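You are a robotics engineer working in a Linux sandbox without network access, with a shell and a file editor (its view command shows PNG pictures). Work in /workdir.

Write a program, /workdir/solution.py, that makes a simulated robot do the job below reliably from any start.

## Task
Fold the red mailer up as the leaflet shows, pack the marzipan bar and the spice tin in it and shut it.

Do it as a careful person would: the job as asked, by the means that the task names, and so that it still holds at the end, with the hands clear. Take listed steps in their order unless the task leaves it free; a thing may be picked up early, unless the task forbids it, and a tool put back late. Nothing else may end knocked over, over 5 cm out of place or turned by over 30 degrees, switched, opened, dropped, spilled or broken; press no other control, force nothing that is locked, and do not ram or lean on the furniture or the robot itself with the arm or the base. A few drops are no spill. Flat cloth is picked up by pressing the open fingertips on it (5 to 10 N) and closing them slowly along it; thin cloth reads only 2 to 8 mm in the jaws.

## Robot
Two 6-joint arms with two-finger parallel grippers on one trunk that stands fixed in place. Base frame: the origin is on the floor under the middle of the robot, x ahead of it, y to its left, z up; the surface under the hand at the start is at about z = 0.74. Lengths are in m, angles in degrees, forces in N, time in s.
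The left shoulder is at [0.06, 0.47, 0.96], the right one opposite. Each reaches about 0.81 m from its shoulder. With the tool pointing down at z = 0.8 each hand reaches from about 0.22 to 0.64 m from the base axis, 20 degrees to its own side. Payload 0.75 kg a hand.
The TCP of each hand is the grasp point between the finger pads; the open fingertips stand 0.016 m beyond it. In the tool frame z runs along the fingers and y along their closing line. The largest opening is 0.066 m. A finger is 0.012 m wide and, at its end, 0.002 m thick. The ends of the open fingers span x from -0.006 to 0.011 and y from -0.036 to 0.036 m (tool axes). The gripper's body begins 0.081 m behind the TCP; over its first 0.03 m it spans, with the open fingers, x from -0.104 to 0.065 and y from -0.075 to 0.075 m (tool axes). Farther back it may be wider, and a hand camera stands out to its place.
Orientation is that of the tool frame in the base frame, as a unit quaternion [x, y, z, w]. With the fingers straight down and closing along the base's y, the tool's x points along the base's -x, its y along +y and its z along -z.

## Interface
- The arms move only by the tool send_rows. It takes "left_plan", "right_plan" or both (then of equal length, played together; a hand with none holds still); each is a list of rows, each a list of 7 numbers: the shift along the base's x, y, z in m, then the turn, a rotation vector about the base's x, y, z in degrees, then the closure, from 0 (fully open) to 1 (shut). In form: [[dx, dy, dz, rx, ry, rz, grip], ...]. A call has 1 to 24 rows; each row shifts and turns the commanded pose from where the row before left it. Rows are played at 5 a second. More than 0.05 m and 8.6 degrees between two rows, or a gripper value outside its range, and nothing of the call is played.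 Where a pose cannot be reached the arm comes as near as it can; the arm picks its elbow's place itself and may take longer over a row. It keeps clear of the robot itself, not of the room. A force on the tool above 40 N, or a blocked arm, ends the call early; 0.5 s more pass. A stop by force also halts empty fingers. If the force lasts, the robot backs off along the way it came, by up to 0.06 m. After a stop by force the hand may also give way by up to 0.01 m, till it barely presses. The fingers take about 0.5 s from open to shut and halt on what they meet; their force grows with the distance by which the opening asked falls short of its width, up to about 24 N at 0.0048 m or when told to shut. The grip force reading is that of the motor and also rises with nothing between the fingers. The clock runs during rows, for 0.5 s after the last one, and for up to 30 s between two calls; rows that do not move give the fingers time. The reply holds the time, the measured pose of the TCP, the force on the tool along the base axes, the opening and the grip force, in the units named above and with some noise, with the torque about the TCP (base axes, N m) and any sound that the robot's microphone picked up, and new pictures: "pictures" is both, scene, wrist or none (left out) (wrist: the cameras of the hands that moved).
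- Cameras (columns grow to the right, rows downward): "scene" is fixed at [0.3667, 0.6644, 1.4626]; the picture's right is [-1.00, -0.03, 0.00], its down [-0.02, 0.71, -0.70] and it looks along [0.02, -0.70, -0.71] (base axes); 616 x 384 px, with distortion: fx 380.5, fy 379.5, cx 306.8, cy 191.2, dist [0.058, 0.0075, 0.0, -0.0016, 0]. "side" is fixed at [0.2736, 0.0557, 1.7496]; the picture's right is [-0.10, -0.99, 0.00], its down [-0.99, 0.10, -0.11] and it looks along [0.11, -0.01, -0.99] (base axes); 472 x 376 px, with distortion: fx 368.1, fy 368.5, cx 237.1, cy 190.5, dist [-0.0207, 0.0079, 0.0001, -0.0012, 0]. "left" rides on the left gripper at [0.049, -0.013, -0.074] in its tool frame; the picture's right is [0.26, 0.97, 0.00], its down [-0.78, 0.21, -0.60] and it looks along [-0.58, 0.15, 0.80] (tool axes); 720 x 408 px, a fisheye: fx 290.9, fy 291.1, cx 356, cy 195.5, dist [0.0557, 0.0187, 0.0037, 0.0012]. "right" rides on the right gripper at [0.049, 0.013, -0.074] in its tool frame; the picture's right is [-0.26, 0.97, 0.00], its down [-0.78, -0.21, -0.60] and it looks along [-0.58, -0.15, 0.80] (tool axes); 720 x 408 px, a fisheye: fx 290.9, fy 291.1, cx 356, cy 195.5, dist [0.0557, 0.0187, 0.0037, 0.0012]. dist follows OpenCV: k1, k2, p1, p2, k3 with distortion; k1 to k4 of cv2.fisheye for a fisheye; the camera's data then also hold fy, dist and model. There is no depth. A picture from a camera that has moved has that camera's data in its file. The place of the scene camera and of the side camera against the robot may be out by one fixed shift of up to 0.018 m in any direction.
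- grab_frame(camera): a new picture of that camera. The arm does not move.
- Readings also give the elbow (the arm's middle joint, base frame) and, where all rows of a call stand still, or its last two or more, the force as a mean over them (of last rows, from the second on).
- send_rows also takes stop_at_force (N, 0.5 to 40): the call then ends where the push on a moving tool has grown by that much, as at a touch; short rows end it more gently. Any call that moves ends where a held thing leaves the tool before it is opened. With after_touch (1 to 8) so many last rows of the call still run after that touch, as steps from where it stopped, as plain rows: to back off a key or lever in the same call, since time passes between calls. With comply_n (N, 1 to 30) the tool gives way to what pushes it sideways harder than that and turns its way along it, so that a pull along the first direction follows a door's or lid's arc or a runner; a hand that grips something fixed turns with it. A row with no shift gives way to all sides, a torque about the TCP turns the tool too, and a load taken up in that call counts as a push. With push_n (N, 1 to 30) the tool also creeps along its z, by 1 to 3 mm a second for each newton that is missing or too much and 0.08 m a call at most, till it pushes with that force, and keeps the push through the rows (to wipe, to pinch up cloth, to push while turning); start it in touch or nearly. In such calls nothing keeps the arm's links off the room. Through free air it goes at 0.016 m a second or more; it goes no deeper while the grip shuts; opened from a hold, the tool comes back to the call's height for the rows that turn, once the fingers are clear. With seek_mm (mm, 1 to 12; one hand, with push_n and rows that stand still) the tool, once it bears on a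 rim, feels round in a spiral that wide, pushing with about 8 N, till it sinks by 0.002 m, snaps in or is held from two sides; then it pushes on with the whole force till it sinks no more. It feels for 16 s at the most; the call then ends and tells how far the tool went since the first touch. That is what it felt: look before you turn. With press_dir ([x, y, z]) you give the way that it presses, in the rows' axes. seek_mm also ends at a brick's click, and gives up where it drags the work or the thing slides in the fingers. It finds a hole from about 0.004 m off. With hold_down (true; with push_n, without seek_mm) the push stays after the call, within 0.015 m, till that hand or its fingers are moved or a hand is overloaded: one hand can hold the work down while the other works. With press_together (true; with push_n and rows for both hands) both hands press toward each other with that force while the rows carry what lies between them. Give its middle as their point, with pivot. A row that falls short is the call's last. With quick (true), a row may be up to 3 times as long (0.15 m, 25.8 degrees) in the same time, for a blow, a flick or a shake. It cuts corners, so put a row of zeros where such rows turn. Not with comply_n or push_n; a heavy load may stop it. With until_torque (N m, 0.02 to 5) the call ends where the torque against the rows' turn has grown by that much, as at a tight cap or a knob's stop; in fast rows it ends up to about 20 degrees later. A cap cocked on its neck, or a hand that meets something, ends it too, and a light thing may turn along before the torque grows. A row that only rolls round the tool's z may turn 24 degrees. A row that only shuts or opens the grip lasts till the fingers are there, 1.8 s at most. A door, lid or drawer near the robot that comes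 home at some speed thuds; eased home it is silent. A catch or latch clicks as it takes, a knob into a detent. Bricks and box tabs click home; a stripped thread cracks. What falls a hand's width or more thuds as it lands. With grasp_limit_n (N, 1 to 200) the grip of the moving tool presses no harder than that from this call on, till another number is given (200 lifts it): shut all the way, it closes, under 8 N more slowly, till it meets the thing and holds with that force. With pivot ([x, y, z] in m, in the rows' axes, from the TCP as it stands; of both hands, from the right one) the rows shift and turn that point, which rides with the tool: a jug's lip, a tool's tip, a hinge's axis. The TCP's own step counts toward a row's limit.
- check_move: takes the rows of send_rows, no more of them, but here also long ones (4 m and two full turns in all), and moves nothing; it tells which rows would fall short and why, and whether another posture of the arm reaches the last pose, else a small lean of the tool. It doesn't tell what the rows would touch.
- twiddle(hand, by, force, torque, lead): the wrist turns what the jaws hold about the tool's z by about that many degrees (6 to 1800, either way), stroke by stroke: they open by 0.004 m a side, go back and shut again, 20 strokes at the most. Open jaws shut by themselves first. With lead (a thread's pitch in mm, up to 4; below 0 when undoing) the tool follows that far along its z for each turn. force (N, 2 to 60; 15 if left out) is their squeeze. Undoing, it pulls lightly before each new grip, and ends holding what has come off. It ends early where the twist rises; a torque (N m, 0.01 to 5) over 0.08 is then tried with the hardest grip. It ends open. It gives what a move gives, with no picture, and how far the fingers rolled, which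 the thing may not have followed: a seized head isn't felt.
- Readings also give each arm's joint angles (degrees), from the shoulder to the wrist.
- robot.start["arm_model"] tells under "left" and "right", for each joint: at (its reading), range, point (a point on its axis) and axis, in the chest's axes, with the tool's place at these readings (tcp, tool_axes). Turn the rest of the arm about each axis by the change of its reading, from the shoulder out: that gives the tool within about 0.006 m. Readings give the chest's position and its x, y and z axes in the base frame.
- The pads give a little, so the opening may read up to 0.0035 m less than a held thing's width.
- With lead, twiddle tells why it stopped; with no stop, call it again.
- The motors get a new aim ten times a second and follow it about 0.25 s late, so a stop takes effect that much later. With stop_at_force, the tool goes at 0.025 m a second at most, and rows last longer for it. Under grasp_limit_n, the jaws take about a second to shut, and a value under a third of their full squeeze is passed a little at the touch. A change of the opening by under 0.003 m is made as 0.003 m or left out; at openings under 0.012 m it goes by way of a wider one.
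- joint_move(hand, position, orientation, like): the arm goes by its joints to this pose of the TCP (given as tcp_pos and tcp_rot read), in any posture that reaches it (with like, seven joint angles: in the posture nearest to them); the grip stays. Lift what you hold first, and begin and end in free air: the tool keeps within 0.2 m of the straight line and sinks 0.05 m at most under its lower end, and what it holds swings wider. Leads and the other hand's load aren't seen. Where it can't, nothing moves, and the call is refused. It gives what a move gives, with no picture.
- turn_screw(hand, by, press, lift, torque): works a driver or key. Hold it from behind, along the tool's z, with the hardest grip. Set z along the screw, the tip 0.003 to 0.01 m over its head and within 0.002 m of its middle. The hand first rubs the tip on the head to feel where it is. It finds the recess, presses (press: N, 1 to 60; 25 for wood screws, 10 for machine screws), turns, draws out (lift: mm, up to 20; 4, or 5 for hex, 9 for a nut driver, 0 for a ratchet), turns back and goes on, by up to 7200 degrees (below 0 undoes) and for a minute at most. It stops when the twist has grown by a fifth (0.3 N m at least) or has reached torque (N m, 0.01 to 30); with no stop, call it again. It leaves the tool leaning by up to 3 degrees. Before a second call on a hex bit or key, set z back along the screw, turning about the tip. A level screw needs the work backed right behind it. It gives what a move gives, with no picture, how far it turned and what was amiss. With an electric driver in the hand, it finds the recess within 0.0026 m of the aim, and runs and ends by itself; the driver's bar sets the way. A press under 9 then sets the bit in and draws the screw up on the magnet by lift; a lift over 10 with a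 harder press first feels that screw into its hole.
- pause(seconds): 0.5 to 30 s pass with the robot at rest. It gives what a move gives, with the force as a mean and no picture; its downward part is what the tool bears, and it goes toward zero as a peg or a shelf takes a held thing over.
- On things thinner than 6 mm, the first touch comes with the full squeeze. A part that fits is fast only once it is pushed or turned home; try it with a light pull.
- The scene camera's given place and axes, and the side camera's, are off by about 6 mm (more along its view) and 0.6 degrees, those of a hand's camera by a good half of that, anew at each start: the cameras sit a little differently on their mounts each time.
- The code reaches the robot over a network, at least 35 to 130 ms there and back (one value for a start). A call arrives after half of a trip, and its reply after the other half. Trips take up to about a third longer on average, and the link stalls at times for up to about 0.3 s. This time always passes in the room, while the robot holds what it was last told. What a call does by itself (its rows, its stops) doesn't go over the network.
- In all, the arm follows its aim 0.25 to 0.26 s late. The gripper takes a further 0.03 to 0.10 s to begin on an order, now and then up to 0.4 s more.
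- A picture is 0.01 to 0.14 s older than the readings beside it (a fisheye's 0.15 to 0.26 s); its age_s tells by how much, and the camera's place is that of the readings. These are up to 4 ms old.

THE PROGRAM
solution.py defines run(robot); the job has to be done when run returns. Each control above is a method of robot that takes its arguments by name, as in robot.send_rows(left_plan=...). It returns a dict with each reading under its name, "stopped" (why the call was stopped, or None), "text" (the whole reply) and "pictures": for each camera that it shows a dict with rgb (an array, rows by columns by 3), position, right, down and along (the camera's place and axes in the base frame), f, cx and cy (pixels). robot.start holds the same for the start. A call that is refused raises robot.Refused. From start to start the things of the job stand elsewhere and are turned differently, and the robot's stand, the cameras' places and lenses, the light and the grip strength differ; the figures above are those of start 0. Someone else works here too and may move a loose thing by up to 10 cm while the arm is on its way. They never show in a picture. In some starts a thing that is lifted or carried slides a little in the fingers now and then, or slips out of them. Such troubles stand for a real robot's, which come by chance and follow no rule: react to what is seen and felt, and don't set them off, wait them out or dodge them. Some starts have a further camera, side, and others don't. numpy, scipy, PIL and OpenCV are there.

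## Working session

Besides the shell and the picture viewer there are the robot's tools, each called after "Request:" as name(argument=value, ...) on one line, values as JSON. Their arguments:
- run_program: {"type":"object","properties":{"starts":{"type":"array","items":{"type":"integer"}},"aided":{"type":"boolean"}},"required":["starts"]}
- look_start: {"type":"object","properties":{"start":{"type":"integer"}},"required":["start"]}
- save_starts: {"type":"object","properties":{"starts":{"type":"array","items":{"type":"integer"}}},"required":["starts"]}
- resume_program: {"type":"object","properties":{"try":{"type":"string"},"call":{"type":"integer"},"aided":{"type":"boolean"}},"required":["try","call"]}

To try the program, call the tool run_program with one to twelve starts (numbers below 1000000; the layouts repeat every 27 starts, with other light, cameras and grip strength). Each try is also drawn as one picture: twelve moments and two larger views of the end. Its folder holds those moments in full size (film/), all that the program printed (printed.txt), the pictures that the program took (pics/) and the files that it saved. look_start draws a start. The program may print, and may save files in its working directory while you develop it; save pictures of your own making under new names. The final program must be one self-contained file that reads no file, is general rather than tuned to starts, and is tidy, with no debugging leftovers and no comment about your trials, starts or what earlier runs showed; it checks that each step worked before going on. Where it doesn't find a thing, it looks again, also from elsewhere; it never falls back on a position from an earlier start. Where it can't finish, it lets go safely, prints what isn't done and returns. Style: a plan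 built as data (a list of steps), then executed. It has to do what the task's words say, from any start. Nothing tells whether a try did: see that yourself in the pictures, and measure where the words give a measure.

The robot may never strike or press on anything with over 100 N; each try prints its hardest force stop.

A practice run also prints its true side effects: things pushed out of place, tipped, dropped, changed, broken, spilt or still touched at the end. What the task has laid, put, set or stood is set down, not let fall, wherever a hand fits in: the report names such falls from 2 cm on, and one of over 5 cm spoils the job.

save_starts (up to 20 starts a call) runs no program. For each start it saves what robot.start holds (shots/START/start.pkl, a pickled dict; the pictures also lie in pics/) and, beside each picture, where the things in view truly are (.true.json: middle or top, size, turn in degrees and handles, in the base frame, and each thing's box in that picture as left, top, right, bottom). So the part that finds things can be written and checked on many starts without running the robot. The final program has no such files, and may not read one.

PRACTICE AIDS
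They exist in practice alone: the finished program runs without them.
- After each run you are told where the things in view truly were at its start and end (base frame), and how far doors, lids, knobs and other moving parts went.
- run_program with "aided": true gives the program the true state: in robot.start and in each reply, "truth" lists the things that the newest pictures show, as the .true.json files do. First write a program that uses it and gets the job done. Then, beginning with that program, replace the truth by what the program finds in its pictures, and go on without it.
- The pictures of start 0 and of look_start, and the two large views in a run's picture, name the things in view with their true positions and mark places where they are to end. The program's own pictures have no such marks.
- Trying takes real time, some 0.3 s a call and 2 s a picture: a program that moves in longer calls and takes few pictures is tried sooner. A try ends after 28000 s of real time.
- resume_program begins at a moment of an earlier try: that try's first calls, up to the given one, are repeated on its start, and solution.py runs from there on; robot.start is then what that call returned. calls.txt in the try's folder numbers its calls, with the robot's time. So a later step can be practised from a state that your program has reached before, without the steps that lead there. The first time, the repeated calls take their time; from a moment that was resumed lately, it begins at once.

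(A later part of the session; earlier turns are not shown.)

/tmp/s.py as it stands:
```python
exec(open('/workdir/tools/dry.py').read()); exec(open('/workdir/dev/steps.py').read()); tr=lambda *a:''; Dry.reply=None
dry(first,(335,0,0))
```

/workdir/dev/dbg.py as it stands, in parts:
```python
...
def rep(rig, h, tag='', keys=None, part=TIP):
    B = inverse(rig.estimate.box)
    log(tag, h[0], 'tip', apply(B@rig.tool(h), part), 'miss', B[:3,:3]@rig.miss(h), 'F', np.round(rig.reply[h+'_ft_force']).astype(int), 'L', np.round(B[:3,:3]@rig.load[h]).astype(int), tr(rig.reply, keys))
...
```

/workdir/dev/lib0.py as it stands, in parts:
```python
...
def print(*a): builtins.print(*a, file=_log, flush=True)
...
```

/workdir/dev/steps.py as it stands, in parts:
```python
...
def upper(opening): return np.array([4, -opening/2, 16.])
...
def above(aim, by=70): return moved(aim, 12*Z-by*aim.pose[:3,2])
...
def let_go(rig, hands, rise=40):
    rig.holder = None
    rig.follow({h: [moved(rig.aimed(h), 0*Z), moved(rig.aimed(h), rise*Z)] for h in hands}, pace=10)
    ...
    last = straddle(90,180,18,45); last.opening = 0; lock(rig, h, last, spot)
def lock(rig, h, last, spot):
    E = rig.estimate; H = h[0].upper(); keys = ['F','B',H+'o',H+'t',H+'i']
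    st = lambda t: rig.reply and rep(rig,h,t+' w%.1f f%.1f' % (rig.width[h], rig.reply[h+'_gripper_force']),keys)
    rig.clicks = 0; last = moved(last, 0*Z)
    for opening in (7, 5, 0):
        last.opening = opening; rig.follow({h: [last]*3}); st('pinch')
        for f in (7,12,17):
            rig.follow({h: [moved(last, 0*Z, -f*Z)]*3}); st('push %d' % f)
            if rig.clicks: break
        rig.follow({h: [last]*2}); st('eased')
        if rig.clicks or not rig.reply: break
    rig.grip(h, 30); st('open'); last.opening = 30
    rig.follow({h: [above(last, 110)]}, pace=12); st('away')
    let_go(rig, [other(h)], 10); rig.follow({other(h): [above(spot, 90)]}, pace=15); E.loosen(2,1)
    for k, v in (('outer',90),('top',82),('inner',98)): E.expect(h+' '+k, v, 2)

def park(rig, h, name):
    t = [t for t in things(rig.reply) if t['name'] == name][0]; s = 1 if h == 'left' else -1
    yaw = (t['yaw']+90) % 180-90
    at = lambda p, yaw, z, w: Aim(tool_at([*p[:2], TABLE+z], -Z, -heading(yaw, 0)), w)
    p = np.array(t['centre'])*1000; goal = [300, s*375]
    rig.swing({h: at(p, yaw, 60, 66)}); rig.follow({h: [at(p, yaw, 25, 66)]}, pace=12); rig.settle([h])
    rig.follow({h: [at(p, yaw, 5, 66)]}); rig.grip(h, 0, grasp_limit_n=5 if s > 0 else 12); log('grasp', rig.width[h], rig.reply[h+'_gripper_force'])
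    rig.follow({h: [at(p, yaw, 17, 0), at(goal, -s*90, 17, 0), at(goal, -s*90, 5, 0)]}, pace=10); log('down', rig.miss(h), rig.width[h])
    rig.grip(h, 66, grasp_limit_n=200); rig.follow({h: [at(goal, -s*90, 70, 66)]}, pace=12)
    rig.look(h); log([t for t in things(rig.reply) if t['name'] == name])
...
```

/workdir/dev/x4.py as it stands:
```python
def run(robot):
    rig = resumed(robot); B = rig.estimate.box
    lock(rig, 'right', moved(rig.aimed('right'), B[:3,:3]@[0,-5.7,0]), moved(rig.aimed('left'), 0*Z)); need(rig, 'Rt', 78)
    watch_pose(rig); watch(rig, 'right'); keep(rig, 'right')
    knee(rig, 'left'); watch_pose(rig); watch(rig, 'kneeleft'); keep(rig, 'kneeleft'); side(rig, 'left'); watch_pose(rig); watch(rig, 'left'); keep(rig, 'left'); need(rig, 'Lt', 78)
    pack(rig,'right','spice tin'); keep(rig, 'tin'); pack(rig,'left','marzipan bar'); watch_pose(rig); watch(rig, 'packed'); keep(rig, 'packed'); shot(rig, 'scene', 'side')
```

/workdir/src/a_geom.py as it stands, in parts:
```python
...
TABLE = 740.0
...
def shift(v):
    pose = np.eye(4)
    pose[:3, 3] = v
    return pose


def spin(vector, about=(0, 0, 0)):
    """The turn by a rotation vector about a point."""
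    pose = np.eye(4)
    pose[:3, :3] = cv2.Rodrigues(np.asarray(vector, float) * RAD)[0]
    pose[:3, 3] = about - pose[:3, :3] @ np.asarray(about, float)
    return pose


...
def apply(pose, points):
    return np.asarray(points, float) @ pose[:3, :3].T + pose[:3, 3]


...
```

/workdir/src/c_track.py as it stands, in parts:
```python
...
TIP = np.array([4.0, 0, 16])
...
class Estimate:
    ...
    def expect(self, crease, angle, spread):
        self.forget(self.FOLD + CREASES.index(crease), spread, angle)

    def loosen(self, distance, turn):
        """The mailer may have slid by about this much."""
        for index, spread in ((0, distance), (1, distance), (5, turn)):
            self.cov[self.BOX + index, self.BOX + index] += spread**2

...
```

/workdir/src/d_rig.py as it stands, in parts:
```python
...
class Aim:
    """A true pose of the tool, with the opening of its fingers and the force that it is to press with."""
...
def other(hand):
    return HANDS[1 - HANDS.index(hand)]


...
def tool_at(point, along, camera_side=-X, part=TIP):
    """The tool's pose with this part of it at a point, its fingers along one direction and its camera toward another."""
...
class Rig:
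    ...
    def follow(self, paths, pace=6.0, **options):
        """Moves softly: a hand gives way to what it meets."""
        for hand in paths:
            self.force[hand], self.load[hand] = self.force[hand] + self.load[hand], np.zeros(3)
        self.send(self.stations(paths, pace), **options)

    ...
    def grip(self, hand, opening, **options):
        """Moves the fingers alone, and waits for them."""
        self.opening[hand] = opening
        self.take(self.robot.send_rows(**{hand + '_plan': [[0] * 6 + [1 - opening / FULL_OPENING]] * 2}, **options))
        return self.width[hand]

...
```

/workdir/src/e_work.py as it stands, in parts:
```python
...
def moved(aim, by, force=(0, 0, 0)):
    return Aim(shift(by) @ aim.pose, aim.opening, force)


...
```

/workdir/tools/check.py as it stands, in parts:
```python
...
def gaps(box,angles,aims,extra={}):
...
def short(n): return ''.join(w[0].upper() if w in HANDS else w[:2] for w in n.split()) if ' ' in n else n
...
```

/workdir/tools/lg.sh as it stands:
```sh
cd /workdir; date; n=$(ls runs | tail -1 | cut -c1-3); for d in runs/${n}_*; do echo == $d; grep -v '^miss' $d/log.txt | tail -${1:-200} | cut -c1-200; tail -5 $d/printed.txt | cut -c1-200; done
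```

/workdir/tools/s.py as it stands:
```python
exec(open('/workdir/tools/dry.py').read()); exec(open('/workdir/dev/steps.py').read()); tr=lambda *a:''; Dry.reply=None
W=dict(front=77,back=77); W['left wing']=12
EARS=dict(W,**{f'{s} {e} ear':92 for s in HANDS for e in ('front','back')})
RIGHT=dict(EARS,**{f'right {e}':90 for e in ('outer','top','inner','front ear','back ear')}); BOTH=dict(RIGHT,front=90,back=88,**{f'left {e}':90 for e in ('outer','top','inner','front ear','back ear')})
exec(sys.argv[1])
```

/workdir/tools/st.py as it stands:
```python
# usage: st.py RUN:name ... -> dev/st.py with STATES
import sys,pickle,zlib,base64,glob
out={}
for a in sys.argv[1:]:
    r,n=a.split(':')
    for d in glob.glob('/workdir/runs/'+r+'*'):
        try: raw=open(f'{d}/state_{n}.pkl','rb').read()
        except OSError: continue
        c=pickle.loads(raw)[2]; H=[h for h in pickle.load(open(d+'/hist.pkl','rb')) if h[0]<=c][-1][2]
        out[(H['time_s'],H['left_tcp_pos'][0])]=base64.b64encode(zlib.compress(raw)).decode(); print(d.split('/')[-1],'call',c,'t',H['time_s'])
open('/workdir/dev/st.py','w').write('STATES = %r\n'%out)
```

Request:
resume_program(try="039_start5", call=338, aided=true)

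```text
start 5: the program crashed; ended at 632 s after 19 calls; force stops 0; side effects: none; picture: runs/045_start5/film.png
truly, at the start (base frame, m): red mailer middle [0.318, -0.026, 0.741], turned -97.0 degrees; marzipan bar middle [0.429, 0.366, 0.749], turned -18.0 degrees; red mailer inside top [0.322, -0.026, 0.743], turned -97.0 degrees; spice tin middle [0.493, -0.297, 0.749], turned 163.0 degrees; red mailer left wall top middle [0.337, 0.138, 0.741], turned to 0.0 degrees (shut 90.0, open 0.0); red mailer left outer wall middle [0.333, 0.103, 0.741], turned to -0.0 degrees (shut 90.0, open 0.0); red mailer left inner wall middle [0.341, 0.172, 0.741], turned to 0.0 degrees (shut 90.0, open 0.0); red mailer left front ear middle [0.246, 0.104, 0.741], turned to -0.0 degrees (shut 90.0, open 0.0); red mailer left back ear middle [0.418, 0.083, 0.741], turned to 0.0 degrees (shut 90.0, open 0.0); red mailer front wall middle [0.231, -0.015, 0.741], turned to 0.0 degrees (shut 90.0, open 0.0); red mailer back wall middle [0.405, -0.036, 0.741], turned to -0.0 degrees (shut 90.0, open 0.0); red mailer left lid wing middle [0.504, 0.063, 0.741], turned to 0.0 degrees (shut 90.0, open 0.0); red mailer right outer wall middle [0.302, -0.155, 0.741], turned to -0.0 degrees (shut 90.0, open 0.0); red mailer right wall top middle [0.298, -0.189, 0.741], turned to 0.0 degrees (shut 90.0, open 0.0); red mailer right inner wall middle [0.294, -0.223, 0.741], turned to 0.0 degrees (shut 90.0, open 0.0); red mailer right back ear middle [0.389, -0.155, 0.741], turned to 0.0 degrees (shut 90.0, open 0.0)
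truly, at the end (base frame, m): red mailer middle [0.422, 0.009, 0.741], turned -84.0 degrees; marzipan bar middle [0.298, 0.378, 0.749], turned -89.0 degrees; red mailer inside top [0.426, 0.01, 0.743], turned -84.0 degrees; spice tin middle [0.304, -0.377, 0.749], turned -91.0 degrees; red mailer left front ear middle [0.378, 0.096, 0.774], turned to 100.1 degrees (shut 90.0, open 0.0); red mailer left lid wing middle [0.466, 0.124, 0.86], turned to 14.1 degrees (shut 90.0, open 0.0); red mailer right inner wall middle [0.432, -0.096, 0.805], turned to 50.7 degrees (shut 90.0, open 0.0); red mailer left back ear middle [0.446, 0.104, 0.773], turned to 97.0 degrees (shut 90.0, open 0.0); red mailer front wall middle [0.362, 0.003, 0.773], turned to 83.7 degrees (shut 90.0, open 0.0); red mailer lid middle [0.482, 0.015, 0.859], turned to 0.7 degrees (shut 90.0, open 0.0); red mailer right front ear middle [0.396, -0.09, 0.774], turned to 86.9 degrees (shut 90.0, open 0.0); red mailer right wall top middle [0.435, -0.127, 0.793], turned to 62.3 degrees (shut 90.0, open 0.0); red mailer right lid wing middle [0.493, -0.095, 0.86], turned to -1.2 degrees (shut 90.0, open 0.0); red mailer left outer wall middle [0.409, 0.139, 0.742], turned to 0.1 degrees (shut 90.0, open 0.0); red mailer right outer wall middle [0.433, -0.109, 0.766], turned to 50.4 degrees (shut 90.0, open 0.0); red mailer back wall middle [0.479, 0.015, 0.773], turned to 87.6 degrees (shut 90.0, open 0.0)
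truly, parts that move: red mailer left wall top turns from 90 (shut) to 0 (open) degrees: 0 at the start, 0 to 0.4 on the way, 0.3 at the end; red mailer left outer wall turns from 90 (shut) to 0 (open) degrees: -0 at the start, -0.1 to 0.3 on the way, 0.1 at the end; red mailer left inner wall turns from 90 (shut) to 0 (open) degrees: 0 at the start, 0 to 0 on the way, -0 at the end; red mailer left front ear turns from 90 (shut) to 0 (open) degrees: -0 at the start, -0.6 to 172 on the way, 100.1 at the end; red mailer left back ear turns from 90 (shut) to 0 (open) degrees: 0 at the start, -10.1 to 165.1 on the way, 97 at the end; red mailer front wall turns from 90 (shut) to 0 (open) degrees: 0 at the start, 0 to 93.6 on the way, 83.7 at the end; red mailer back wall turns from 90 (shut) to 0 (open) degrees: -0 at the start, -0 to 92.4 on the way, 87.6 at the end; red mailer left lid wing turns from 90 (shut) to 0 (open) degrees: 0 at the start, 0 to 14.4 on the way, 14.1 at the end
ABORT Rt=62.3
```

```bash
cd /workdir && bash tools/lg.sh 90 | cut -c1-170
```

```text
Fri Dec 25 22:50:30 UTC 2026
== runs/045_start5
pinch w18.5 f25.3 r tip [-0.9 -87.9 24.0] miss [-0.9 6.8 3.8] F [7 12 -3] L [0 0 0] (421,10,741 y6 t0) F=84.3 B=87.6 Ro=89.0 Rt=83.0 Ri=84.2
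push 7 w17.8 f22.9 r tip [-0.9 -88.2 23.6] miss [-0.9 6.5 3.4] F [-2 2 17] L [0 0 0] (421,10,741 y6 t0) F=83.9 B=87.6 Ro=89.0 Rt=81.2 Ri=86.8
push 12 w17.5 f23.1 r tip [-0.9 -88.2 23.5] miss [-0.9 6.5 3.3] F [1 5 22] L [0 0 0] (421,10,741 y6 t0) F=83.9 B=87.6 Ro=89.0 Rt=80.9 Ri=87.4
push 17 w17.5 f22.6 r tip [-0.9 -88.3 23.2] miss [-0.9 6.4 3.0] F [4 11 27] L [0 0 0] (421,10,741 y6 t0) F=83.9 B=87.6 Ro=89.0 Rt=80.4 Ri=88.1
eased w17.2 f22.1 r tip [-0.8 -88.5 23.6] miss [-0.8 6.1 3.4] F [-6 -6 11] L [0 0 0] (421,10,741 y6 t0) F=83.9 B=87.6 Ro=89.0 Rt=80.0 Ri=88.7
pinch w17.2 f22.0 r tip [-0.8 -88.7 23.6] miss [-0.8 6.0 3.4] F [-5 -5 10] L [0 0 0] (422,10,741 y6 t0) F=83.9 B=87.6 Ro=89.0 Rt=79.6 Ri=89.3
push 7 w16.8 f21.3 r tip [-0.9 -88.6 23.5] miss [-0.9 6.0 3.3] F [-4 -2 16] L [0 0 0] (422,10,741 y6 t0) F=83.9 B=87.6 Ro=89.0 Rt=79.3 Ri=89.8
push 12 w16.8 f20.6 r tip [-0.8 -88.6 23.3] miss [-0.8 6.0 3.1] F [1 6 22] L [0 0 0] (422,10,741 y6 t0) F=83.9 B=87.6 Ro=89.1 Rt=78.9 Ri=90.4
push 17 w16.5 f20.6 r tip [-0.8 -88.7 23.2] miss [-0.8 5.9 3.0] F [2 6 26] L [0 0 0] (422,10,741 y6 t0) F=83.9 B=87.6 Ro=89.1 Rt=78.5 Ri=91.0
eased w16.5 f19.9 r tip [-0.8 -89.2 23.6] miss [-0.8 5.5 3.4] F [-5 -5 9] L [0 0 0] (422,10,741 y6 t0) F=83.9 B=87.6 Ro=89.1 Rt=78.2 Ri=91.5
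pinch w16.5 f19.8 r tip [-0.8 -89.2 23.6] miss [-0.8 5.5 3.4] F [-6 -5 9] L [0 0 0] (422,10,741 y6 t0) F=83.9 B=87.6 Ro=89.1 Rt=77.8 Ri=92.0
push 7 w16.2 f19.2 r tip [-0.7 -89.2 23.4] miss [-0.7 5.5 3.2] F [-1 2 18] L [0 0 0] (422,10,741 y6 t0) F=83.9 B=87.6 Ro=89.1 Rt=77.5 Ri=92.5
push 12 w16.2 f18.6 r tip [-0.8 -89.3 23.4] miss [-0.8 5.4 3.2] F [-2 0 23] L [0 0 0] (422,10,741 y6 t0) F=83.9 B=87.6 Ro=89.1 Rt=77.2 Ri=93.0
push 17 w15.8 f18.4 r tip [-0.8 -89.3 23.1] miss [-0.8 5.4 3.0] F [0 3 26] L [0 0 0] (422,10,741 y6 t0) F=83.9 B=87.6 Ro=89.1 Rt=76.9 Ri=93.5
eased w15.8 f17.8 r tip [-0.6 -89.5 23.6] miss [-0.6 5.2 3.4] F [-3 0 11] L [0 0 0] (422,10,741 y6 t0) F=83.9 B=87.6 Ro=89.2 Rt=76.5 Ri=94.0
open w30.0 f0.2 r tip [-1.2 -91.8 19.3] miss [-1.2 2.8 -0.9] F [1 3 4] L [0 0 0] (422,10,741 y6 t0) F=83.9 B=87.6 Ro=89.0 Rt=83.4 Ri=83.5
away w30.0 f0.0 r tip [-43.0 -91.3 131.6] miss [1.8 1.4 -1.1] F [6 7 -6] L [0 0 0] (422,10,741 y6 t0) F=83.7 B=87.6 Ro=50.6 Rt=62.3 Ri=50.7
ABORT Rt=62.3
```

```bash
cd /workdir
python3 - <<'E'
s=open('dev/steps.py').read()
a=s.index("def lock("); b=s.index("def park(")
s=s[:a]+"""def lock(rig, h, last, spot, lean=8, limit=200):
    E = rig.estimate; B = E.box; H = h[0].upper(); keys = ['F','B',H+'o',H+'t',H+'i']; s = 1 if h == 'left' else -1
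    st = lambda t: rig.reply and rep(rig,h,t+' w%.1f f%.1f' % (rig.width[h], rig.reply[h+'_gripper_force']),keys)
    def at(lean, w, dy=0, down=0): return Aim(shift(B[:3,1]*s*dy-3*Z)@spin(B[:3,0]*s*lean, apply(last.pose, TIP))@last.pose, w, -down*Z)
    rig.clicks = 0
    for attempt in range(3):
        rig.follow({h: [at(lean, 22, -5)]*2}, pace=3); st('lean')
        rig.follow({h: [at(lean, 0)]*3}, grasp_limit_n=limit); st('pinch')
        rig.follow({h: [at(0, 0)]*2}, pace=3); st('upright')
        if rig.width[h] > 12: limit = 200; continue
        rig.follow({h: [at(0, 7)]*2}, grasp_limit_n=200); st('light')
        for f in (6,11,16):
            rig.follow({h: [at(0, 7, 0, f)]*3}); st('push %d' % f)
            if rig.clicks: break
        rig.follow({h: [at(0, 7)]*2}); st('eased')
        if rig.clicks or not rig.reply: break
    rig.grip(h, 30); st('open')
    rig.follow({h: [above(at(0, 30), 110)]}, pace=12); st('away')
    let_go(rig, [other(h)], 10); rig.follow({other(h): [above(spot, 90)]}, pace=15); E.loosen(2,1)
    for k, v in (('outer',90),('top',82),('inner',98)): E.expect(h+' '+k, v, 2)

"""+s[b:]
open('dev/steps.py','w').write(s)
E
sed -i "s/moved(rig.aimed('left'), 0\*Z));/moved(rig.aimed('left'), 0*Z), limit=17);/" dev/x4.py; bash tools/mk.sh dev/st.py dev/steps.py dev/x4.py; python3 tools/s.py "dry(side,(412,0,0),dict(RIGHT,**chain(15,65)),h='left'); dry(side,(412,0,0),dict(EARS,**{k.replace('left','right'):v for k,v in chain(15,65).items()}),h='right')"
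```

```text
r:rail/front 4..4 4-43
hands:/ -14..5 18/90/107/13-41
l:fing/Lou -1..0 20/90/102/62-40
l:fing/Lto -1..-1 21-27
l:fing/Lfrea -1..0 23-27
l:fing/Lin -1..-1 23-40
l:rail/front 4..5 4-20/85 22/75-58
r:fing/Rwi -1..-0 11/75-14/80
l:rail/lid 3..3 13/91
l:rail/Lwi 1..1 13/91
SWING r:tip+/Rwi 8..8 16
SWING r:tip-/Rwi 8..8 16
r:fing/front -1..0 19/75-22/75
hands:/ -14..5 33/90/107/13-56
r:fing/Rou -1..0 35/90/102/62-55
r:fing/Rto -1..-1 36-42
r:fing/Rfrea -1..0 38-42
r:fing/Rin -1..-1 38-55
```

```bash
cd /workdir && python3 - <<'E'
s=open('dev/steps.py').read()
t="    let_go(rig, [other(h)], 10); rig.follow({other(h): [above(spot, 90)]}, pace=15); E.loosen(2,1)\n    for k, v in (('outer',90)"
s=s.replace(t,"    E.loosen(3,1.5)\n    for k, v in (('outer',90)")
s=s.replace("    rig.clicks = 0\n    for attempt","    rig.clicks = 0; let_go(rig, [other(h)], 10); rig.follow({other(h): [moved(above(spot, 90), B[:3,1]*-s*30)]}, pace=15)\n    for attempt")
open('dev/steps.py','w').write(s)
E
bash tools/mk.sh dev/st.py dev/steps.py dev/x4.py; python3 tools/s.py "dry(side,(412,0,0),dict(RIGHT,**chain(15,65)),h='left')"
```

```text
r:rail/front 4..4 4-21
hands:/ -5..5 18/90/107/13-22
l:fing/Lou -1..0 20/90/102/62-43
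l:fing/Lto -1..-1 24-30
l:fing/Lfrea -1..0 26-30
l:fing/Lin -1..-1 26-43
```

Request:
resume_program(try="039_start5", call=338, aided=true)

```text
start 5: the program ran to its end; ended at 832 s after 139 calls; force stops 0; side effects: none; picture: runs/046_start5/film.png
truly, at the start (base frame, m): red mailer middle [0.318, -0.026, 0.741], turned -97.0 degrees; marzipan bar middle [0.429, 0.366, 0.749], turned -18.0 degrees; red mailer inside top [0.322, -0.026, 0.743], turned -97.0 degrees; spice tin middle [0.493, -0.297, 0.749], turned 163.0 degrees; red mailer left wall top middle [0.337, 0.138, 0.741], turned to 0.0 degrees (shut 90.0, open 0.0); red mailer left outer wall middle [0.333, 0.103, 0.741], turned to -0.0 degrees (shut 90.0, open 0.0); red mailer left inner wall middle [0.341, 0.172, 0.741], turned to 0.0 degrees (shut 90.0, open 0.0); red mailer left front ear middle [0.246, 0.104, 0.741], turned to -0.0 degrees (shut 90.0, open 0.0); red mailer left back ear middle [0.418, 0.083, 0.741], turned to 0.0 degrees (shut 90.0, open 0.0); red mailer front wall middle [0.231, -0.015, 0.741], turned to 0.0 degrees (shut 90.0, open 0.0); red mailer back wall middle [0.405, -0.036, 0.741], turned to -0.0 degrees (shut 90.0, open 0.0); red mailer left lid wing middle [0.504, 0.063, 0.741], turned to 0.0 degrees (shut 90.0, open 0.0); red mailer right outer wall middle [0.302, -0.155, 0.741], turned to -0.0 degrees (shut 90.0, open 0.0); red mailer right wall top middle [0.298, -0.189, 0.741], turned to 0.0 degrees (shut 90.0, open 0.0); red mailer right inner wall middle [0.294, -0.223, 0.741], turned to 0.0 degrees (shut 90.0, open 0.0); red mailer right back ear middle [0.389, -0.155, 0.741], turned to 0.0 degrees (shut 90.0, open 0.0)
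truly, at the end (base frame, m): red mailer middle [0.426, 0.003, 0.741], turned -89.0 degrees; marzipan bar middle [0.43, 0.006, 0.77], turned -90.0 degrees; red mailer inside top [0.43, 0.003, 0.743], turned -89.0 degrees; spice tin middle [0.424, 0.002, 0.752], turned -1.0 degrees; red mailer left lid wing middle [0.479, 0.113, 0.86], turned to 13.4 degrees (shut 90.0, open 0.0); red mailer right lid wing middle [0.487, -0.107, 0.86], turned to -1.1 degrees (shut 90.0, open 0.0); red mailer right wall top middle [0.427, -0.092, 0.805], turned to 81.2 degrees (shut 90.0, open 0.0); red mailer left wall top middle [0.425, 0.098, 0.805], turned to 81.2 degrees (shut 90.0, open 0.0); red mailer right front ear middle [0.395, -0.092, 0.772], turned to 89.5 degrees (shut 90.0, open 0.0); red mailer right outer wall middle [0.427, -0.096, 0.773], turned to 89.6 degrees (shut 90.0, open 0.0); red mailer right inner wall middle [0.427, -0.088, 0.775], turned to 98.1 degrees (shut 90.0, open 0.0); red mailer left front ear middle [0.393, 0.098, 0.772], turned to 89.5 degrees (shut 90.0, open 0.0); red mailer left outer wall middle [0.425, 0.101, 0.773], turned to 89.6 degrees (shut 90.0, open 0.0); red mailer left inner wall middle [0.425, 0.094, 0.775], turned to 98.1 degrees (shut 90.0, open 0.0); red mailer right back ear middle [0.459, -0.092, 0.772], turned to 89.5 degrees (shut 90.0, open 0.0); red mailer left back ear middle [0.457, 0.098, 0.772], turned to 89.5 degrees (shut 90.0, open 0.0)
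truly, parts that move: red mailer left wall top turns from 90 (shut) to 0 (open) degrees: 0 at the start, 0 to 110.9 on the way, 81.2 at the end; red mailer left outer wall turns from 90 (shut) to 0 (open) degrees: -0 at the start, -0 to 90.4 on the way, 89.6 at the end; red mailer left inner wall turns from 90 (shut) to 0 (open) degrees: 0 at the start, 0 to 110.9 on the way, 98.1 at the end; red mailer left front ear turns from 90 (shut) to 0 (open) degrees: -0 at the start, -0 to 100.1 on the way, 89.5 at the end; red mailer left back ear turns from 90 (shut) to 0 (open) degrees: 0 at the start, 0 to 97.1 on the way, 89.5 at the end; red mailer front wall turns from 90 (shut) to 0 (open) degrees: 0 at the start, 0 to 89.3 on the way, 89.3 at the end; red mailer back wall turns from 90 (shut) to 0 (open) degrees: -0 at the start, -0 to 89.2 on the way, 89.2 at the end; red mailer left lid wing turns from 90 (shut) to 0 (open) degrees: 0 at the start, 0 to 14.1 on the way, 13.4 at the end
```

```bash
cd /workdir && bash tools/lg.sh 90 | cut -c1-170
```

```text
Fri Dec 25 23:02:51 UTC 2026
== runs/046_start5
lean w24.8 f16.7 r tip [2.2 -84.2 22.2] miss [2.2 5.5 5.0] F [-8 -11 11] L [0 0 0] (423,11,741 y6 t0) F=84.9 B=87.5 Ro=90.5 Rt=90.7 Ri=71.1
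pinch w21.5 f17.1 r tip [0.4 -88.8 23.0] miss [0.4 5.9 5.8] F [6 11 0] L [0 0 0] (422,8,742 y6 t0) F=83.7 B=87.4 Ro=90.5 Rt=81.3 Ri=84.8
upright w11.6 f14.6 r tip [1.2 -90.9 22.4] miss [1.2 3.8 5.2] F [5 10 -1] L [0 0 0] (422,10,741 y6 t0) F=83.6 B=87.1 Ro=89.7 Rt=69.7 Ri=106.7
   TEXT heard: click, click
light w8.9 f10.6 r tip [1.0 -91.5 20.9] miss [1.0 3.2 3.7] F [-4 -5 8] L [0 0 0] (423,11,742 y6 t0) F=83.6 B=87.1 Ro=89.7 Rt=80.2 Ri=100.1
push 6 w8.9 f10.6 r tip [1.0 -91.3 20.5] miss [1.0 3.4 3.3] F [3 5 14] L [0 0 0] (423,11,742 y6 t0) F=87.4 B=87.4 Ro=89.7 Rt=80.6 Ri=99.8
eased w8.9 f10.3 r tip [1.0 -91.4 20.5] miss [1.0 3.3 3.3] F [-3 -3 10] L [0 0 0] (423,11,741 y6 t0) F=87.4 B=87.5 Ro=89.7 Rt=80.6 Ri=99.8
open w29.7 f0.1 r tip [0.0 -94.5 14.3] miss [0.0 0.2 -2.9] F [0 0 4] L [0 0 0] (423,11,741 y6 t0) F=87.5 B=87.6 Ro=89.6 Rt=80.8 Ri=98.5
away w29.7 f0.1 r tip [-42.5 -90.4 129.6] miss [2.3 2.3 -0.1] F [6 9 -5] L [0 0 0] (423,11,741 y6 t0) F=87.5 Ro=89.6 Rt=80.8 Ri=98.5
WATCH right [68, 45] [421.7 11.2 740.0 0.0 -0.0 6.0] {'front': 88, 'back': 87, 'left front ear': 100, 'left back ear': 97, 'left wing': 14, 'right front ear': 90, 'right 
KEPT right call 351 t 627.5
tipped l tip [-25.5 236.4 5.0] miss [-0.5 0.4 0.5] F [-5 3 5] L [0 0 0] (427,11,761 y6 t20) B=87.6 Lo=0.2 Lt=0.2 Li=-0.0
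in l tip [-26.1 219.6 3.3] miss [-1.1 -0.4 -0.2] F [-5 2 6] L [0 0 0] (427,11,761 y6 t20) B=87.6 Lo=0.2 Lt=0.2 Li=-0.0
rested l tip [-24.8 219.1 3.0] miss [0.2 -0.9 -0.5] F [-4 1 3] L [0 0 0] (425,9,746 y5 t3) F=87.8 B=87.8 Lo=2.2 Lt=0.9 Li=0.7 Lfe=100.1 Lbe=96.8
held l tip [-24.5 219.2 2.9] miss [0.5 -0.8 -0.6] F [-3 3 3] L [0 0 0] (425,9,741 y5 t0) F=87.8 B=87.9 Lo=5.5 Lt=2.9 Li=2.6 Lfe=94.5 Lbe=96.7
WATCH under [9, 12] [424.0 6.4 740.0 0.0 -0.0 4.5] {'front': 88, 'back': 88, 'left front ear': 94, 'left back ear': 97, 'left outer': 5, 'left top': 3, 'left inner': 3, '
set 3 l tip [-27.1 221.7 10.4] miss [-2.1 4.5 -3.7] F [-7 5 -8] L [2 -3 0] (423,8,741 y4 t0) F=87.8 B=87.9 Lo=2.9 Lt=8.2 Li=7.9 Lfe=94.5 Lbe=96.7
set 12 l tip [-21.2 206.1 46.3] miss [3.8 0.2 2.1] F [-2 4 -6] L [-1 -3 -2] (420,4,741 y2 t0) F=87.6 B=88.1 Lo=11.2 Lt=16.6 Li=14.7 Lfe=74.1 Lbe=96.7
set 24 l tip [-18.8 177.2 71.0] miss [-3.8 -1.5 -3.6] F [-2 0 -10] L [-1 2 4] (420,4,741 y1 t0) F=87.6 B=88.2 Lo=19.3 Lt=36.6 Li=12.4 Lfe=74.2 Lbe=96.7
set 48 l tip [-8.4 132.8 100.8] miss [1.6 -0.3 1.3] F [0 2 -6] L [-3 2 2] (419,2,741 y-1 t0) F=84.9 B=88.2 Lo=31.5 Lt=61.1 Li=11.8 Lfe=76.1 Lbe=96.7
back l tip [-15.6 205.8 42.5] miss [-0.6 0.4 -0.7] F [2 -1 3] L [0 0 0] (420,2,741 y-1 t0) F=87.6 B=88.2 Lo=12.4 Lt=28.6 Li=1.4 Lfe=74.4 Lbe=96.7
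held l tip [-15.8 207.3 41.3] miss [-0.8 1.9 -1.8] F [-1 -1 4] L [0 0 0] (420,6,744 y-1 t1) F=87.7 B=88.2 Lo=9.1 Lt=33.0 Li=2.1 Lfe=66.7 Lbe=96.7
knee 45 l tip [-14.1 192.5 56.1] miss [0.9 0.4 -0.2] F [-2 0 -8] L [-2 1 2] (420,6,743 y-1 t1) F=87.7 B=88.2 Lo=8.6 Lt=45.8 Li=5.6 Lfe=66.6 Lbe=96.7
knee 62 l tip [-8.4 174.0 68.0] miss [1.6 0.2 -0.3] F [-1 1 -8] L [-3 2 3] (420,6,741 y-1 t0) F=87.6 B=88.2 Lo=13.1 Lt=55.4 Li=8.0 Lfe=67.3 Lbe=96.7
knee 80 l tip [-5.3 154.6 72.7] miss [-0.3 0.5 -0.8] F [-7 5 4] L [-2 1 2] (420,6,742 y-1 t0) F=87.2 B=88.2 Lo=14.1 Lt=72.0 Li=10.4 Lfe=67.5 Lbe=96.7
knee 100 l tip [0.1 136.8 68.9] miss [0.1 0.1 -0.3] F [-8 5 4] L [-2 2 3] (420,6,742 y-1 t0) F=87.2 B=88.2 Lo=14.1 Lt=90.0 Li=10.4 Lfe=67.5 Lbe=96.7
knee 120 l tip [-1.3 122.4 58.4] miss [-1.3 -1.5 0.2] F [-8 6 4] L [-2 2 3] (420,6,743 y-1 t1) F=87.6 B=88.2 Lo=12.4 Lt=109.3 Li=10.4 Lfe=67.5 Lbe=96.7
knee 120 l tip [-1.0 122.4 57.4] miss [-1.0 -1.5 -0.8] F [-5 4 4] L [-3 4 4] (420,6,743 y-1 t1) F=87.6 B=88.2 Lo=12.0 Lt=110.1 Li=10.4 Lfe=67.5 Lbe=96.7
rest l tip [2.2 197.2 69.9] miss [2.2 -1.1 -0.7] F [8 -3 -7] L [0 0 0] (420,6,744 y-1 t2) F=87.8 B=88.2 Lo=4.2 Lt=63.1 Li=1.4 Lfe=67.4 Lbe=96.7
WATCH kneeleft [51, 45] [420.3 3.4 740.0 0.0 -0.0 1.1] {'front': 89, 'back': 88, 'left front ear': 82, 'left back ear': 97, 'left outer': 9, 'left top': 63, 'left wing': 
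KEPT kneeleft call 390 t 694.3
(26, 110) l tip [-6.7 141.6 38.2] miss [1.3 0.8 -0.8] F [-6 4 6] L [2 -2 -1] (422,4,741 y1 t0) F=87.9 B=88.3 Lo=23.8 Lt=102.3 Li=5.3 Lfe=82.3 Lbe=96.7
(38, 106) l tip [-6.4 127.6 51.5] miss [1.6 0.8 -0.2] F [1 3 -8] L [0 -1 0] (422,4,741 y1 t0) F=87.9 B=88.3 Lo=34.1 Lt=98.8 Li=5.6 Lfe=82.3 Lbe=96.7
(60, 88) l tip [-7.6 109.0 65.7] miss [0.4 0.7 -1.0] F [2 2 -8] L [-1 -1 1] (422,4,741 y1 t0) F=87.9 B=88.3 Lo=57.7 Lt=84.0 Li=4.1 Lfe=85.9 Lbe=96.7
(80, 72) l tip [-8.4 87.6 72.3] miss [-0.4 -0.1 -0.5] F [2 2 -6] L [-1 0 2] (422,4,741 y1 t0) F=87.9 B=88.3 Lo=78.6 Lt=69.6 Li=2.0 Lfe=88.3 Lbe=96.7
(89, 68) l tip [-8.8 77.2 72.0] miss [-0.8 -0.2 0.2] F [1 2 -6] L [-1 -1 1] (422,4,741 y1 t0) F=87.9 B=88.3 Lo=86.9 Lt=66.9 Li=1.7 Lfe=89.2 Lbe=96.7
(90, 95) l tip [-8.8 71.9 57.5] miss [-0.8 -1.3 0.2] F [-6 8 2] L [-1 1 2] (422,4,741 y1 t0) F=87.9 B=88.3 Lo=89.5 Lt=91.3 Li=3.9 Lfe=90.0 Lbe=96.7
(90, 120) l tip [-7.8 74.5 39.8] miss [0.2 -1.3 0.8] F [-4 4 5] L [-1 1 1] (422,4,741 y1 t0) F=87.9 B=88.7 Lo=90.0 Lt=98.5 Li=23.5 Lfe=90.0 Lbe=95.8
(90, 145) l tip [-9.6 81.4 24.8] miss [-1.6 -0.9 -0.6] F [-5 8 5] L [-1 2 1] (422,4,741 y1 t0) F=87.9 B=88.7 Lo=90.4 Lt=99.4 Li=50.6 Lfe=90.4 Lbe=93.7
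(90, 165) l tip [-9.2 84.7 23.6] miss [-1.2 -4.3 3.4] F [2 -6 9] L [0 2 -1] (422,3,741 y1 t0) F=87.9 B=88.7 Lo=89.9 Lt=98.6 Li=61.2 Lfe=89.7 Lbe=91.4
KEPT rollleft call 416 t 732.1
lean w25.1 f19.3 l tip [-7.5 83.8 22.5] miss [0.5 -5.9 6.1] F [-8 10 12] L [0 0 0] (423,3,741 y0 t0) F=88.0 Lo=90.4 Lt=94.4 Li=66.2
pinch w9.2 f27.7 l tip [-7.9 90.9 22.7] miss [0.1 -3.8 6.3] F [4 -6 0] L [0 0 0] (422,1,741 y0 t0) F=88.0 Lo=90.3 Lt=70.4 Li=109.7
upright w8.3 f29.2 l tip [-7.6 91.2 22.2] miss [0.4 -3.5 5.8] F [6 -10 -1] L [0 0 0] (422,2,744 y0 t1) F=88.0 Lo=90.0 Lt=69.2 Li=110.9
light w8.9 f10.7 l tip [-7.8 91.2 21.7] miss [0.2 -3.5 5.3] F [1 -2 11] L [0 0 0] (422,2,743 y0 t1) F=88.0 Lo=89.8 Lt=75.7 Li=104.5
   TEXT heard: click, click
push 6 w8.9 f11.0 l tip [-8.0 91.8 20.6] miss [0.0 -2.9 4.2] F [1 -4 16] L [0 0 0] (422,2,743 y0 t1) F=88.7 Lo=89.7 Lt=81.0 Li=99.4
eased w8.9 f10.4 l tip [-8.1 91.7 20.4] miss [-0.1 -3.0 4.0] F [-4 4 9] L [0 0 0] (422,2,743 y0 t1) F=88.8 Lo=89.7 Lt=81.0 Li=99.4
open w29.7 f0.1 l tip [-8.4 91.4 20.4] miss [-0.4 -3.3 4.0] F [2 -4 0] L [0 0 0] (422,3,741 y0 t0) F=89.0 Lo=89.6 Lt=81.2 Li=98.1
away w29.7 f0.0 l tip [-49.2 93.3 128.8] miss [1.8 -1.4 -0.8] F [2 -1 -7] L [0 0 0] (422,3,741 y0 t0) Lo=89.6 Lt=81.2 Li=98.1
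WATCH left [35, 47] [421.5 3.6 740.0 0.0 -0.0 -0.3] {'front': 89, 'back': 88, 'left front ear': 90, 'left back ear': 90, 'left outer': 90, 'left top': 81, 'left inner': 9
KEPT left call 429 t 753.2
grasp 52.5
down w52.5 r tip [-0.2 -1.3 9.3] miss [-0.2 -1.3 1.5] F [-8 -13 8] L [0 0 0] (422,3,741 y0 t0) B=89.1 F=89.1 Lbe=89.5 Li=98.1 Lo=89.6 Lt=81.2 Rbe=89.5 Rfe=89.5 Ri=98.1 Ro
(array([420.0, 2.0, 752.0]), -1.0) (422,3,741 y0 t0) F=89.2 B=89.1 lid=-0.6
KEPT tin call 450 t 787.5
grasp 45.199999999999996
down w44.9 l tip [6.9 1.9 29.7] miss [-1.1 1.9 -1.6] F [-5 7 5] L [0 0 0] (426,3,741 y1 t0) B=89.2 F=89.3 Lbe=89.5 Li=98.1 Lo=89.6 Lt=81.2 Lw=13.4 Rbe=89.5 Ri=98.1 Ro=89.
(array([430.0, 6.0, 770.0]), -90.0) (426,3,741 y1 t0) F=89.3 B=89.2 lid=-1.5
WATCH packed [44, 53] [425.7 3.2 740.0 0.0 -0.0 0.0] {'front': 89, 'back': 88, 'left front ear': 90, 'left back ear': 90, 'left outer': 90, 'left top': 81, 'left inner': 
KEPT packed call 475 t 831.2
```

```bash
cd /workdir
ls runs/046_start5/pics | tail -12; python3 - <<'E'
import cv2,glob,numpy as np
fs=sorted(glob.glob('/workdir/runs/046_start5/pics/*.png'))[-4:]
ims=[cv2.imread(f) for f in fs]
ims=[i[::-1,::-1] if i.shape[1]==720 else i for i in ims]
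ims=[cv2.resize(i,(720,408)) if i.shape[1]==720 else cv2.resize(i[i.shape[0]//4:i.shape[0]*3//4+20,i.shape[1]//4:i.shape[1]*3//4+20],(720,408)) for i in ims]
cv2.imwrite('/workdir/out/a.png',np.vstack([np.hstack(ims[:2]),np.hstack(ims[2:])]))
E
```

```text
523_left.json
523_left.png
527_left.json
527_left.png
531_left.json
531_left.png
532_right.json
532_right.png
533_scene.json
533_scene.png
534_side.json
534_side.png
```

View /workdir/out/a.png

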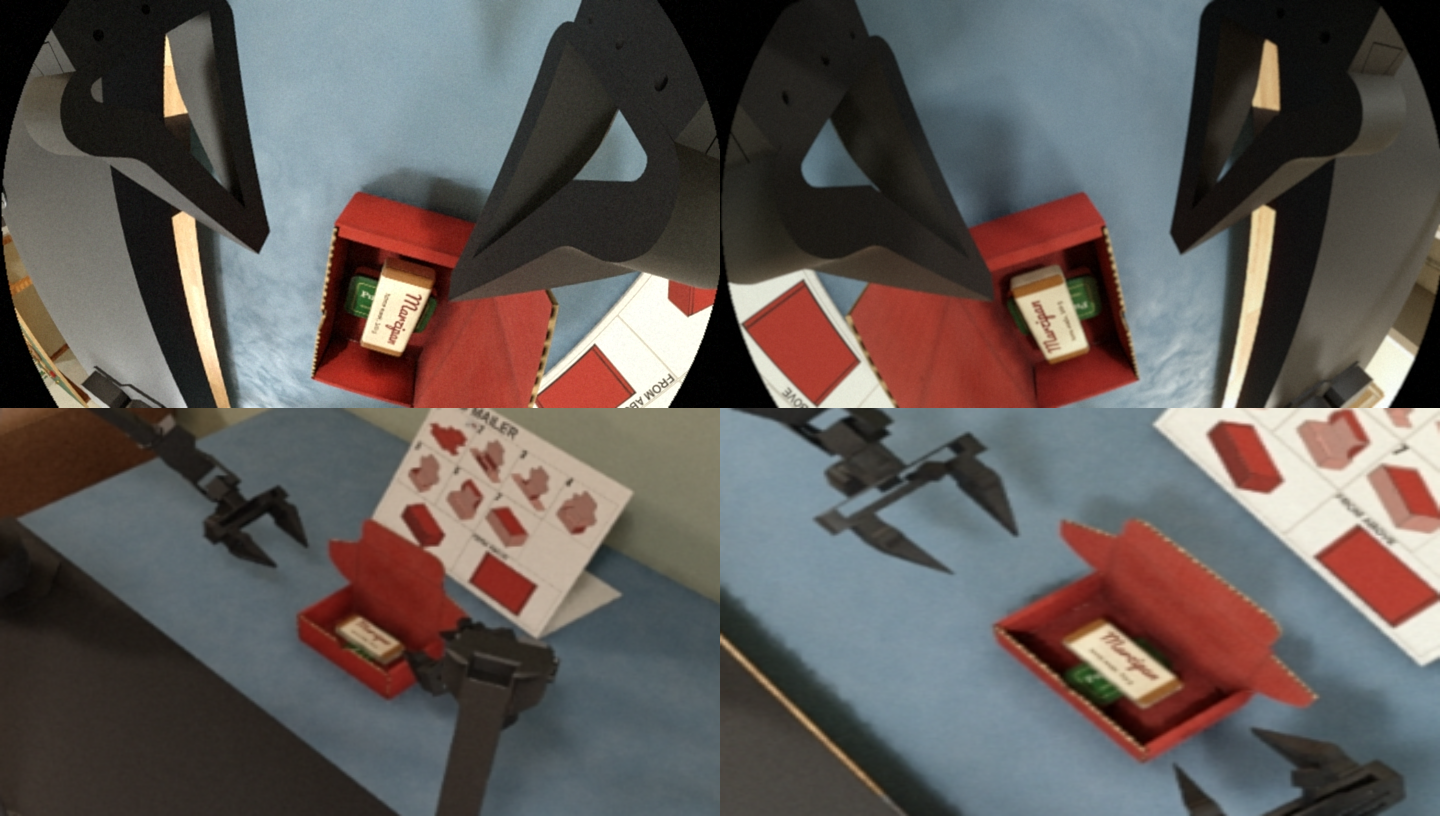

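```bash
cd /workdir && sed -n 70,100p tools/check.py; cat > /tmp/t1.py <<'E'
BOX=dict(BOTH,front=89,back=89,lid=-1,tuck=52,**{'left wing':97,'right wing':97,'left top':81,'right top':81,'left inner':98,'right inner':98})
B=shift([412,0,TABLE])
def show(tag,aims,A=BOX,lim=14):
    g=gaps(B,A,aims); print(tag,' '.join('%s/%s=%d'%(k[1],short(k[2]),v) for k,v in g.items() if v<lim and k[2] not in('floor','table')))
for z in (8,40,80,110):
  for dx in (0,-10):
    for lean in (12,16):
        show('tin z%d dx%d lean%d'%(z,dx*(z>8),lean),{'right':Aim(B@spin(Y*-lean,[dx*(z>8),0,z])@tool_at([dx*(z>8),0,z],-Z,X),53)})
for z in (31,60,90,110):
  for x,t in ((8,14),(0,14),(0,10)):
        show('marz z%d x%d t%d'%(z,x,t),{'left':Aim(B@spin(Y*-t,[x,0,z])@tool_at([x,0,z],-Z,Y),56)})
E
python3 tools/s.py "exec(open('/tmp/t1.py').read())"
```

```text
def best(f,bounds,who=None,ignore=(),n=250,seed=0,cap=14,start=None,extra=lambda p:0):
    """f(p) -> list of (box, angles, aims)"""
    rng=np.random.default_rng(seed); lo,hi=np.array(bounds,float).T
    def score(p):
        ms=[margin(*s[:3],ignore,s[3] if len(s)>3 else who) for s in f(p)]; v=np.array([x for m in ms for x in m.values()]); k=min(((x,i,k) for i,m in enumerate(ms) for k,x in m.items()))
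        return -3*np.log(np.exp(-np.minimum(v,99)/3).sum()+np.exp(-cap/3))+extra(p),k
    P=[np.array(start,float)] if start is not None else [lo+(hi-lo)*rng.random(len(lo)) for _ in range(n//4)]
    b=max(((score(p),tuple(p)) for p in P),key=lambda t:t[0][0])
    for i in range(n*3//4):
        p=np.clip(np.array(b[1])+(hi-lo)*rng.normal(size=len(lo))*0.15*(1-i/n)*(rng.random(len(lo))<0.6),lo,hi); s=score(p)
        if s[0]>b[0][0]: b=(s,tuple(p))
    print(np.round(b[1]).astype(int).tolist(),'%.1f'%b[0][0],'%.1f'%b[0][1][0],b[0][1][1:]); return b[1]
def worst(scenes,ignore=(),n=7):
    m={}
    for i,s in enumerate(scenes):
        for k,v in margin(*s[:3],ignore,s[3]).items(): m[k]=min(m.get(k,(99,0)),(v,i))
    print('; '.join('%s/%s %.0f@%d'%(k[1],short(k[2]),*v) for k,v in sorted(m.items(),key=lambda t:t[1])[:n]))
tin z8 dx0 lean12 fing+/front=8 base+/front=8 fing-/front=8 base-/front=8 rail/Lwi=4 rail/Rwi=4
tin z8 dx0 lean16 fing+/front=3 base+/front=3 fing-/front=3 base-/front=3 rail/Lwi=12 rail/Rwi=12
tin z8 dx0 lean12 fing+/front=8 base+/front=8 fing-/front=8 base-/front=8 rail/Lwi=4 rail/Rwi=4
tin z8 dx0 lean16 fing+/front=3 base+/front=3 fing-/front=3 base-/front=3 rail/Lwi=12 rail/Rwi=12
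tin z40 dx0 lean12 rail/Lwi=3 rail/Rwi=3
tin z40 dx0 lean16 rail/Lwi=10 rail/Rwi=10
tin z40 dx-10 lean12 rail/Lwi=13 rail/Rwi=13
tin z40 dx-10 lean16 fing+/front=12 fing-/front=12
tin z80 dx0 lean12 rail/tuck=13 eye/tuck=-1
tin z80 dx0 lean16 eye/tuck=0
tin z80 dx-10 lean12 eye/tuck=0
tin z80 dx-10 lean16 eye/tuck=0
tin z110 dx0 lean12 base+/tuck=12 base-/tuck=12 rail/tuck=9 eye/tuck=0
tin z110 dx0 lean16 eye/tuck=0
tin z110 dx-10 lean12 eye/tuck=0
tin z110 dx-10 lean16 eye/tuck=-1
marz z31 x8 t14 fing+/lid=13 base+/lid=13 fing-/front=6 rail/lid=1 rail/tuck=1 d405/Rwi=3 wrist/tuck=12
marz z31 x0 t14 fing-/front=0 rail/lid=9 rail/tuck=6 d405/Rwi=11
marz z31 x0 t10 fing-/front=4 rail/lid=1 rail/tuck=2 d405/Rwi=4 wrist/tuck=9
marz z60 x8 t14 rail/lid=2 rail/tuck=-1 d405/Rwi=12 wrist/tuck=8
marz z60 x0 t14 fing-/front=12 rail/lid=10 rail/tuck=-1 wrist/tuck=13
marz z60 x0 t10 fing-/front=13 rail/lid=2 rail/tuck=-1 d405/Rwi=12 wrist/tuck=7
marz z90 x8 t14 fing+/tuck=10 base+/tuck=0 rail/tuck=0 d405/tuck=13
marz z90 x0 t14 base+/tuck=-1 rail/tuck=-1
marz z90 x0 t10 base+/tuck=-1 rail/tuck=-1 d405/tuck=13
marz z110 x8 t14 fing+/tuck=-1 base+/tuck=0 rail/tuck=1 d405/tuck=12
marz z110 x0 t14 fing+/tuck=0 base+/tuck=-1 rail/tuck=2
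marz z110 x0 t10 fing+/tuck=0 base+/tuck=-1 rail/tuck=1 d405/tuck=13
```

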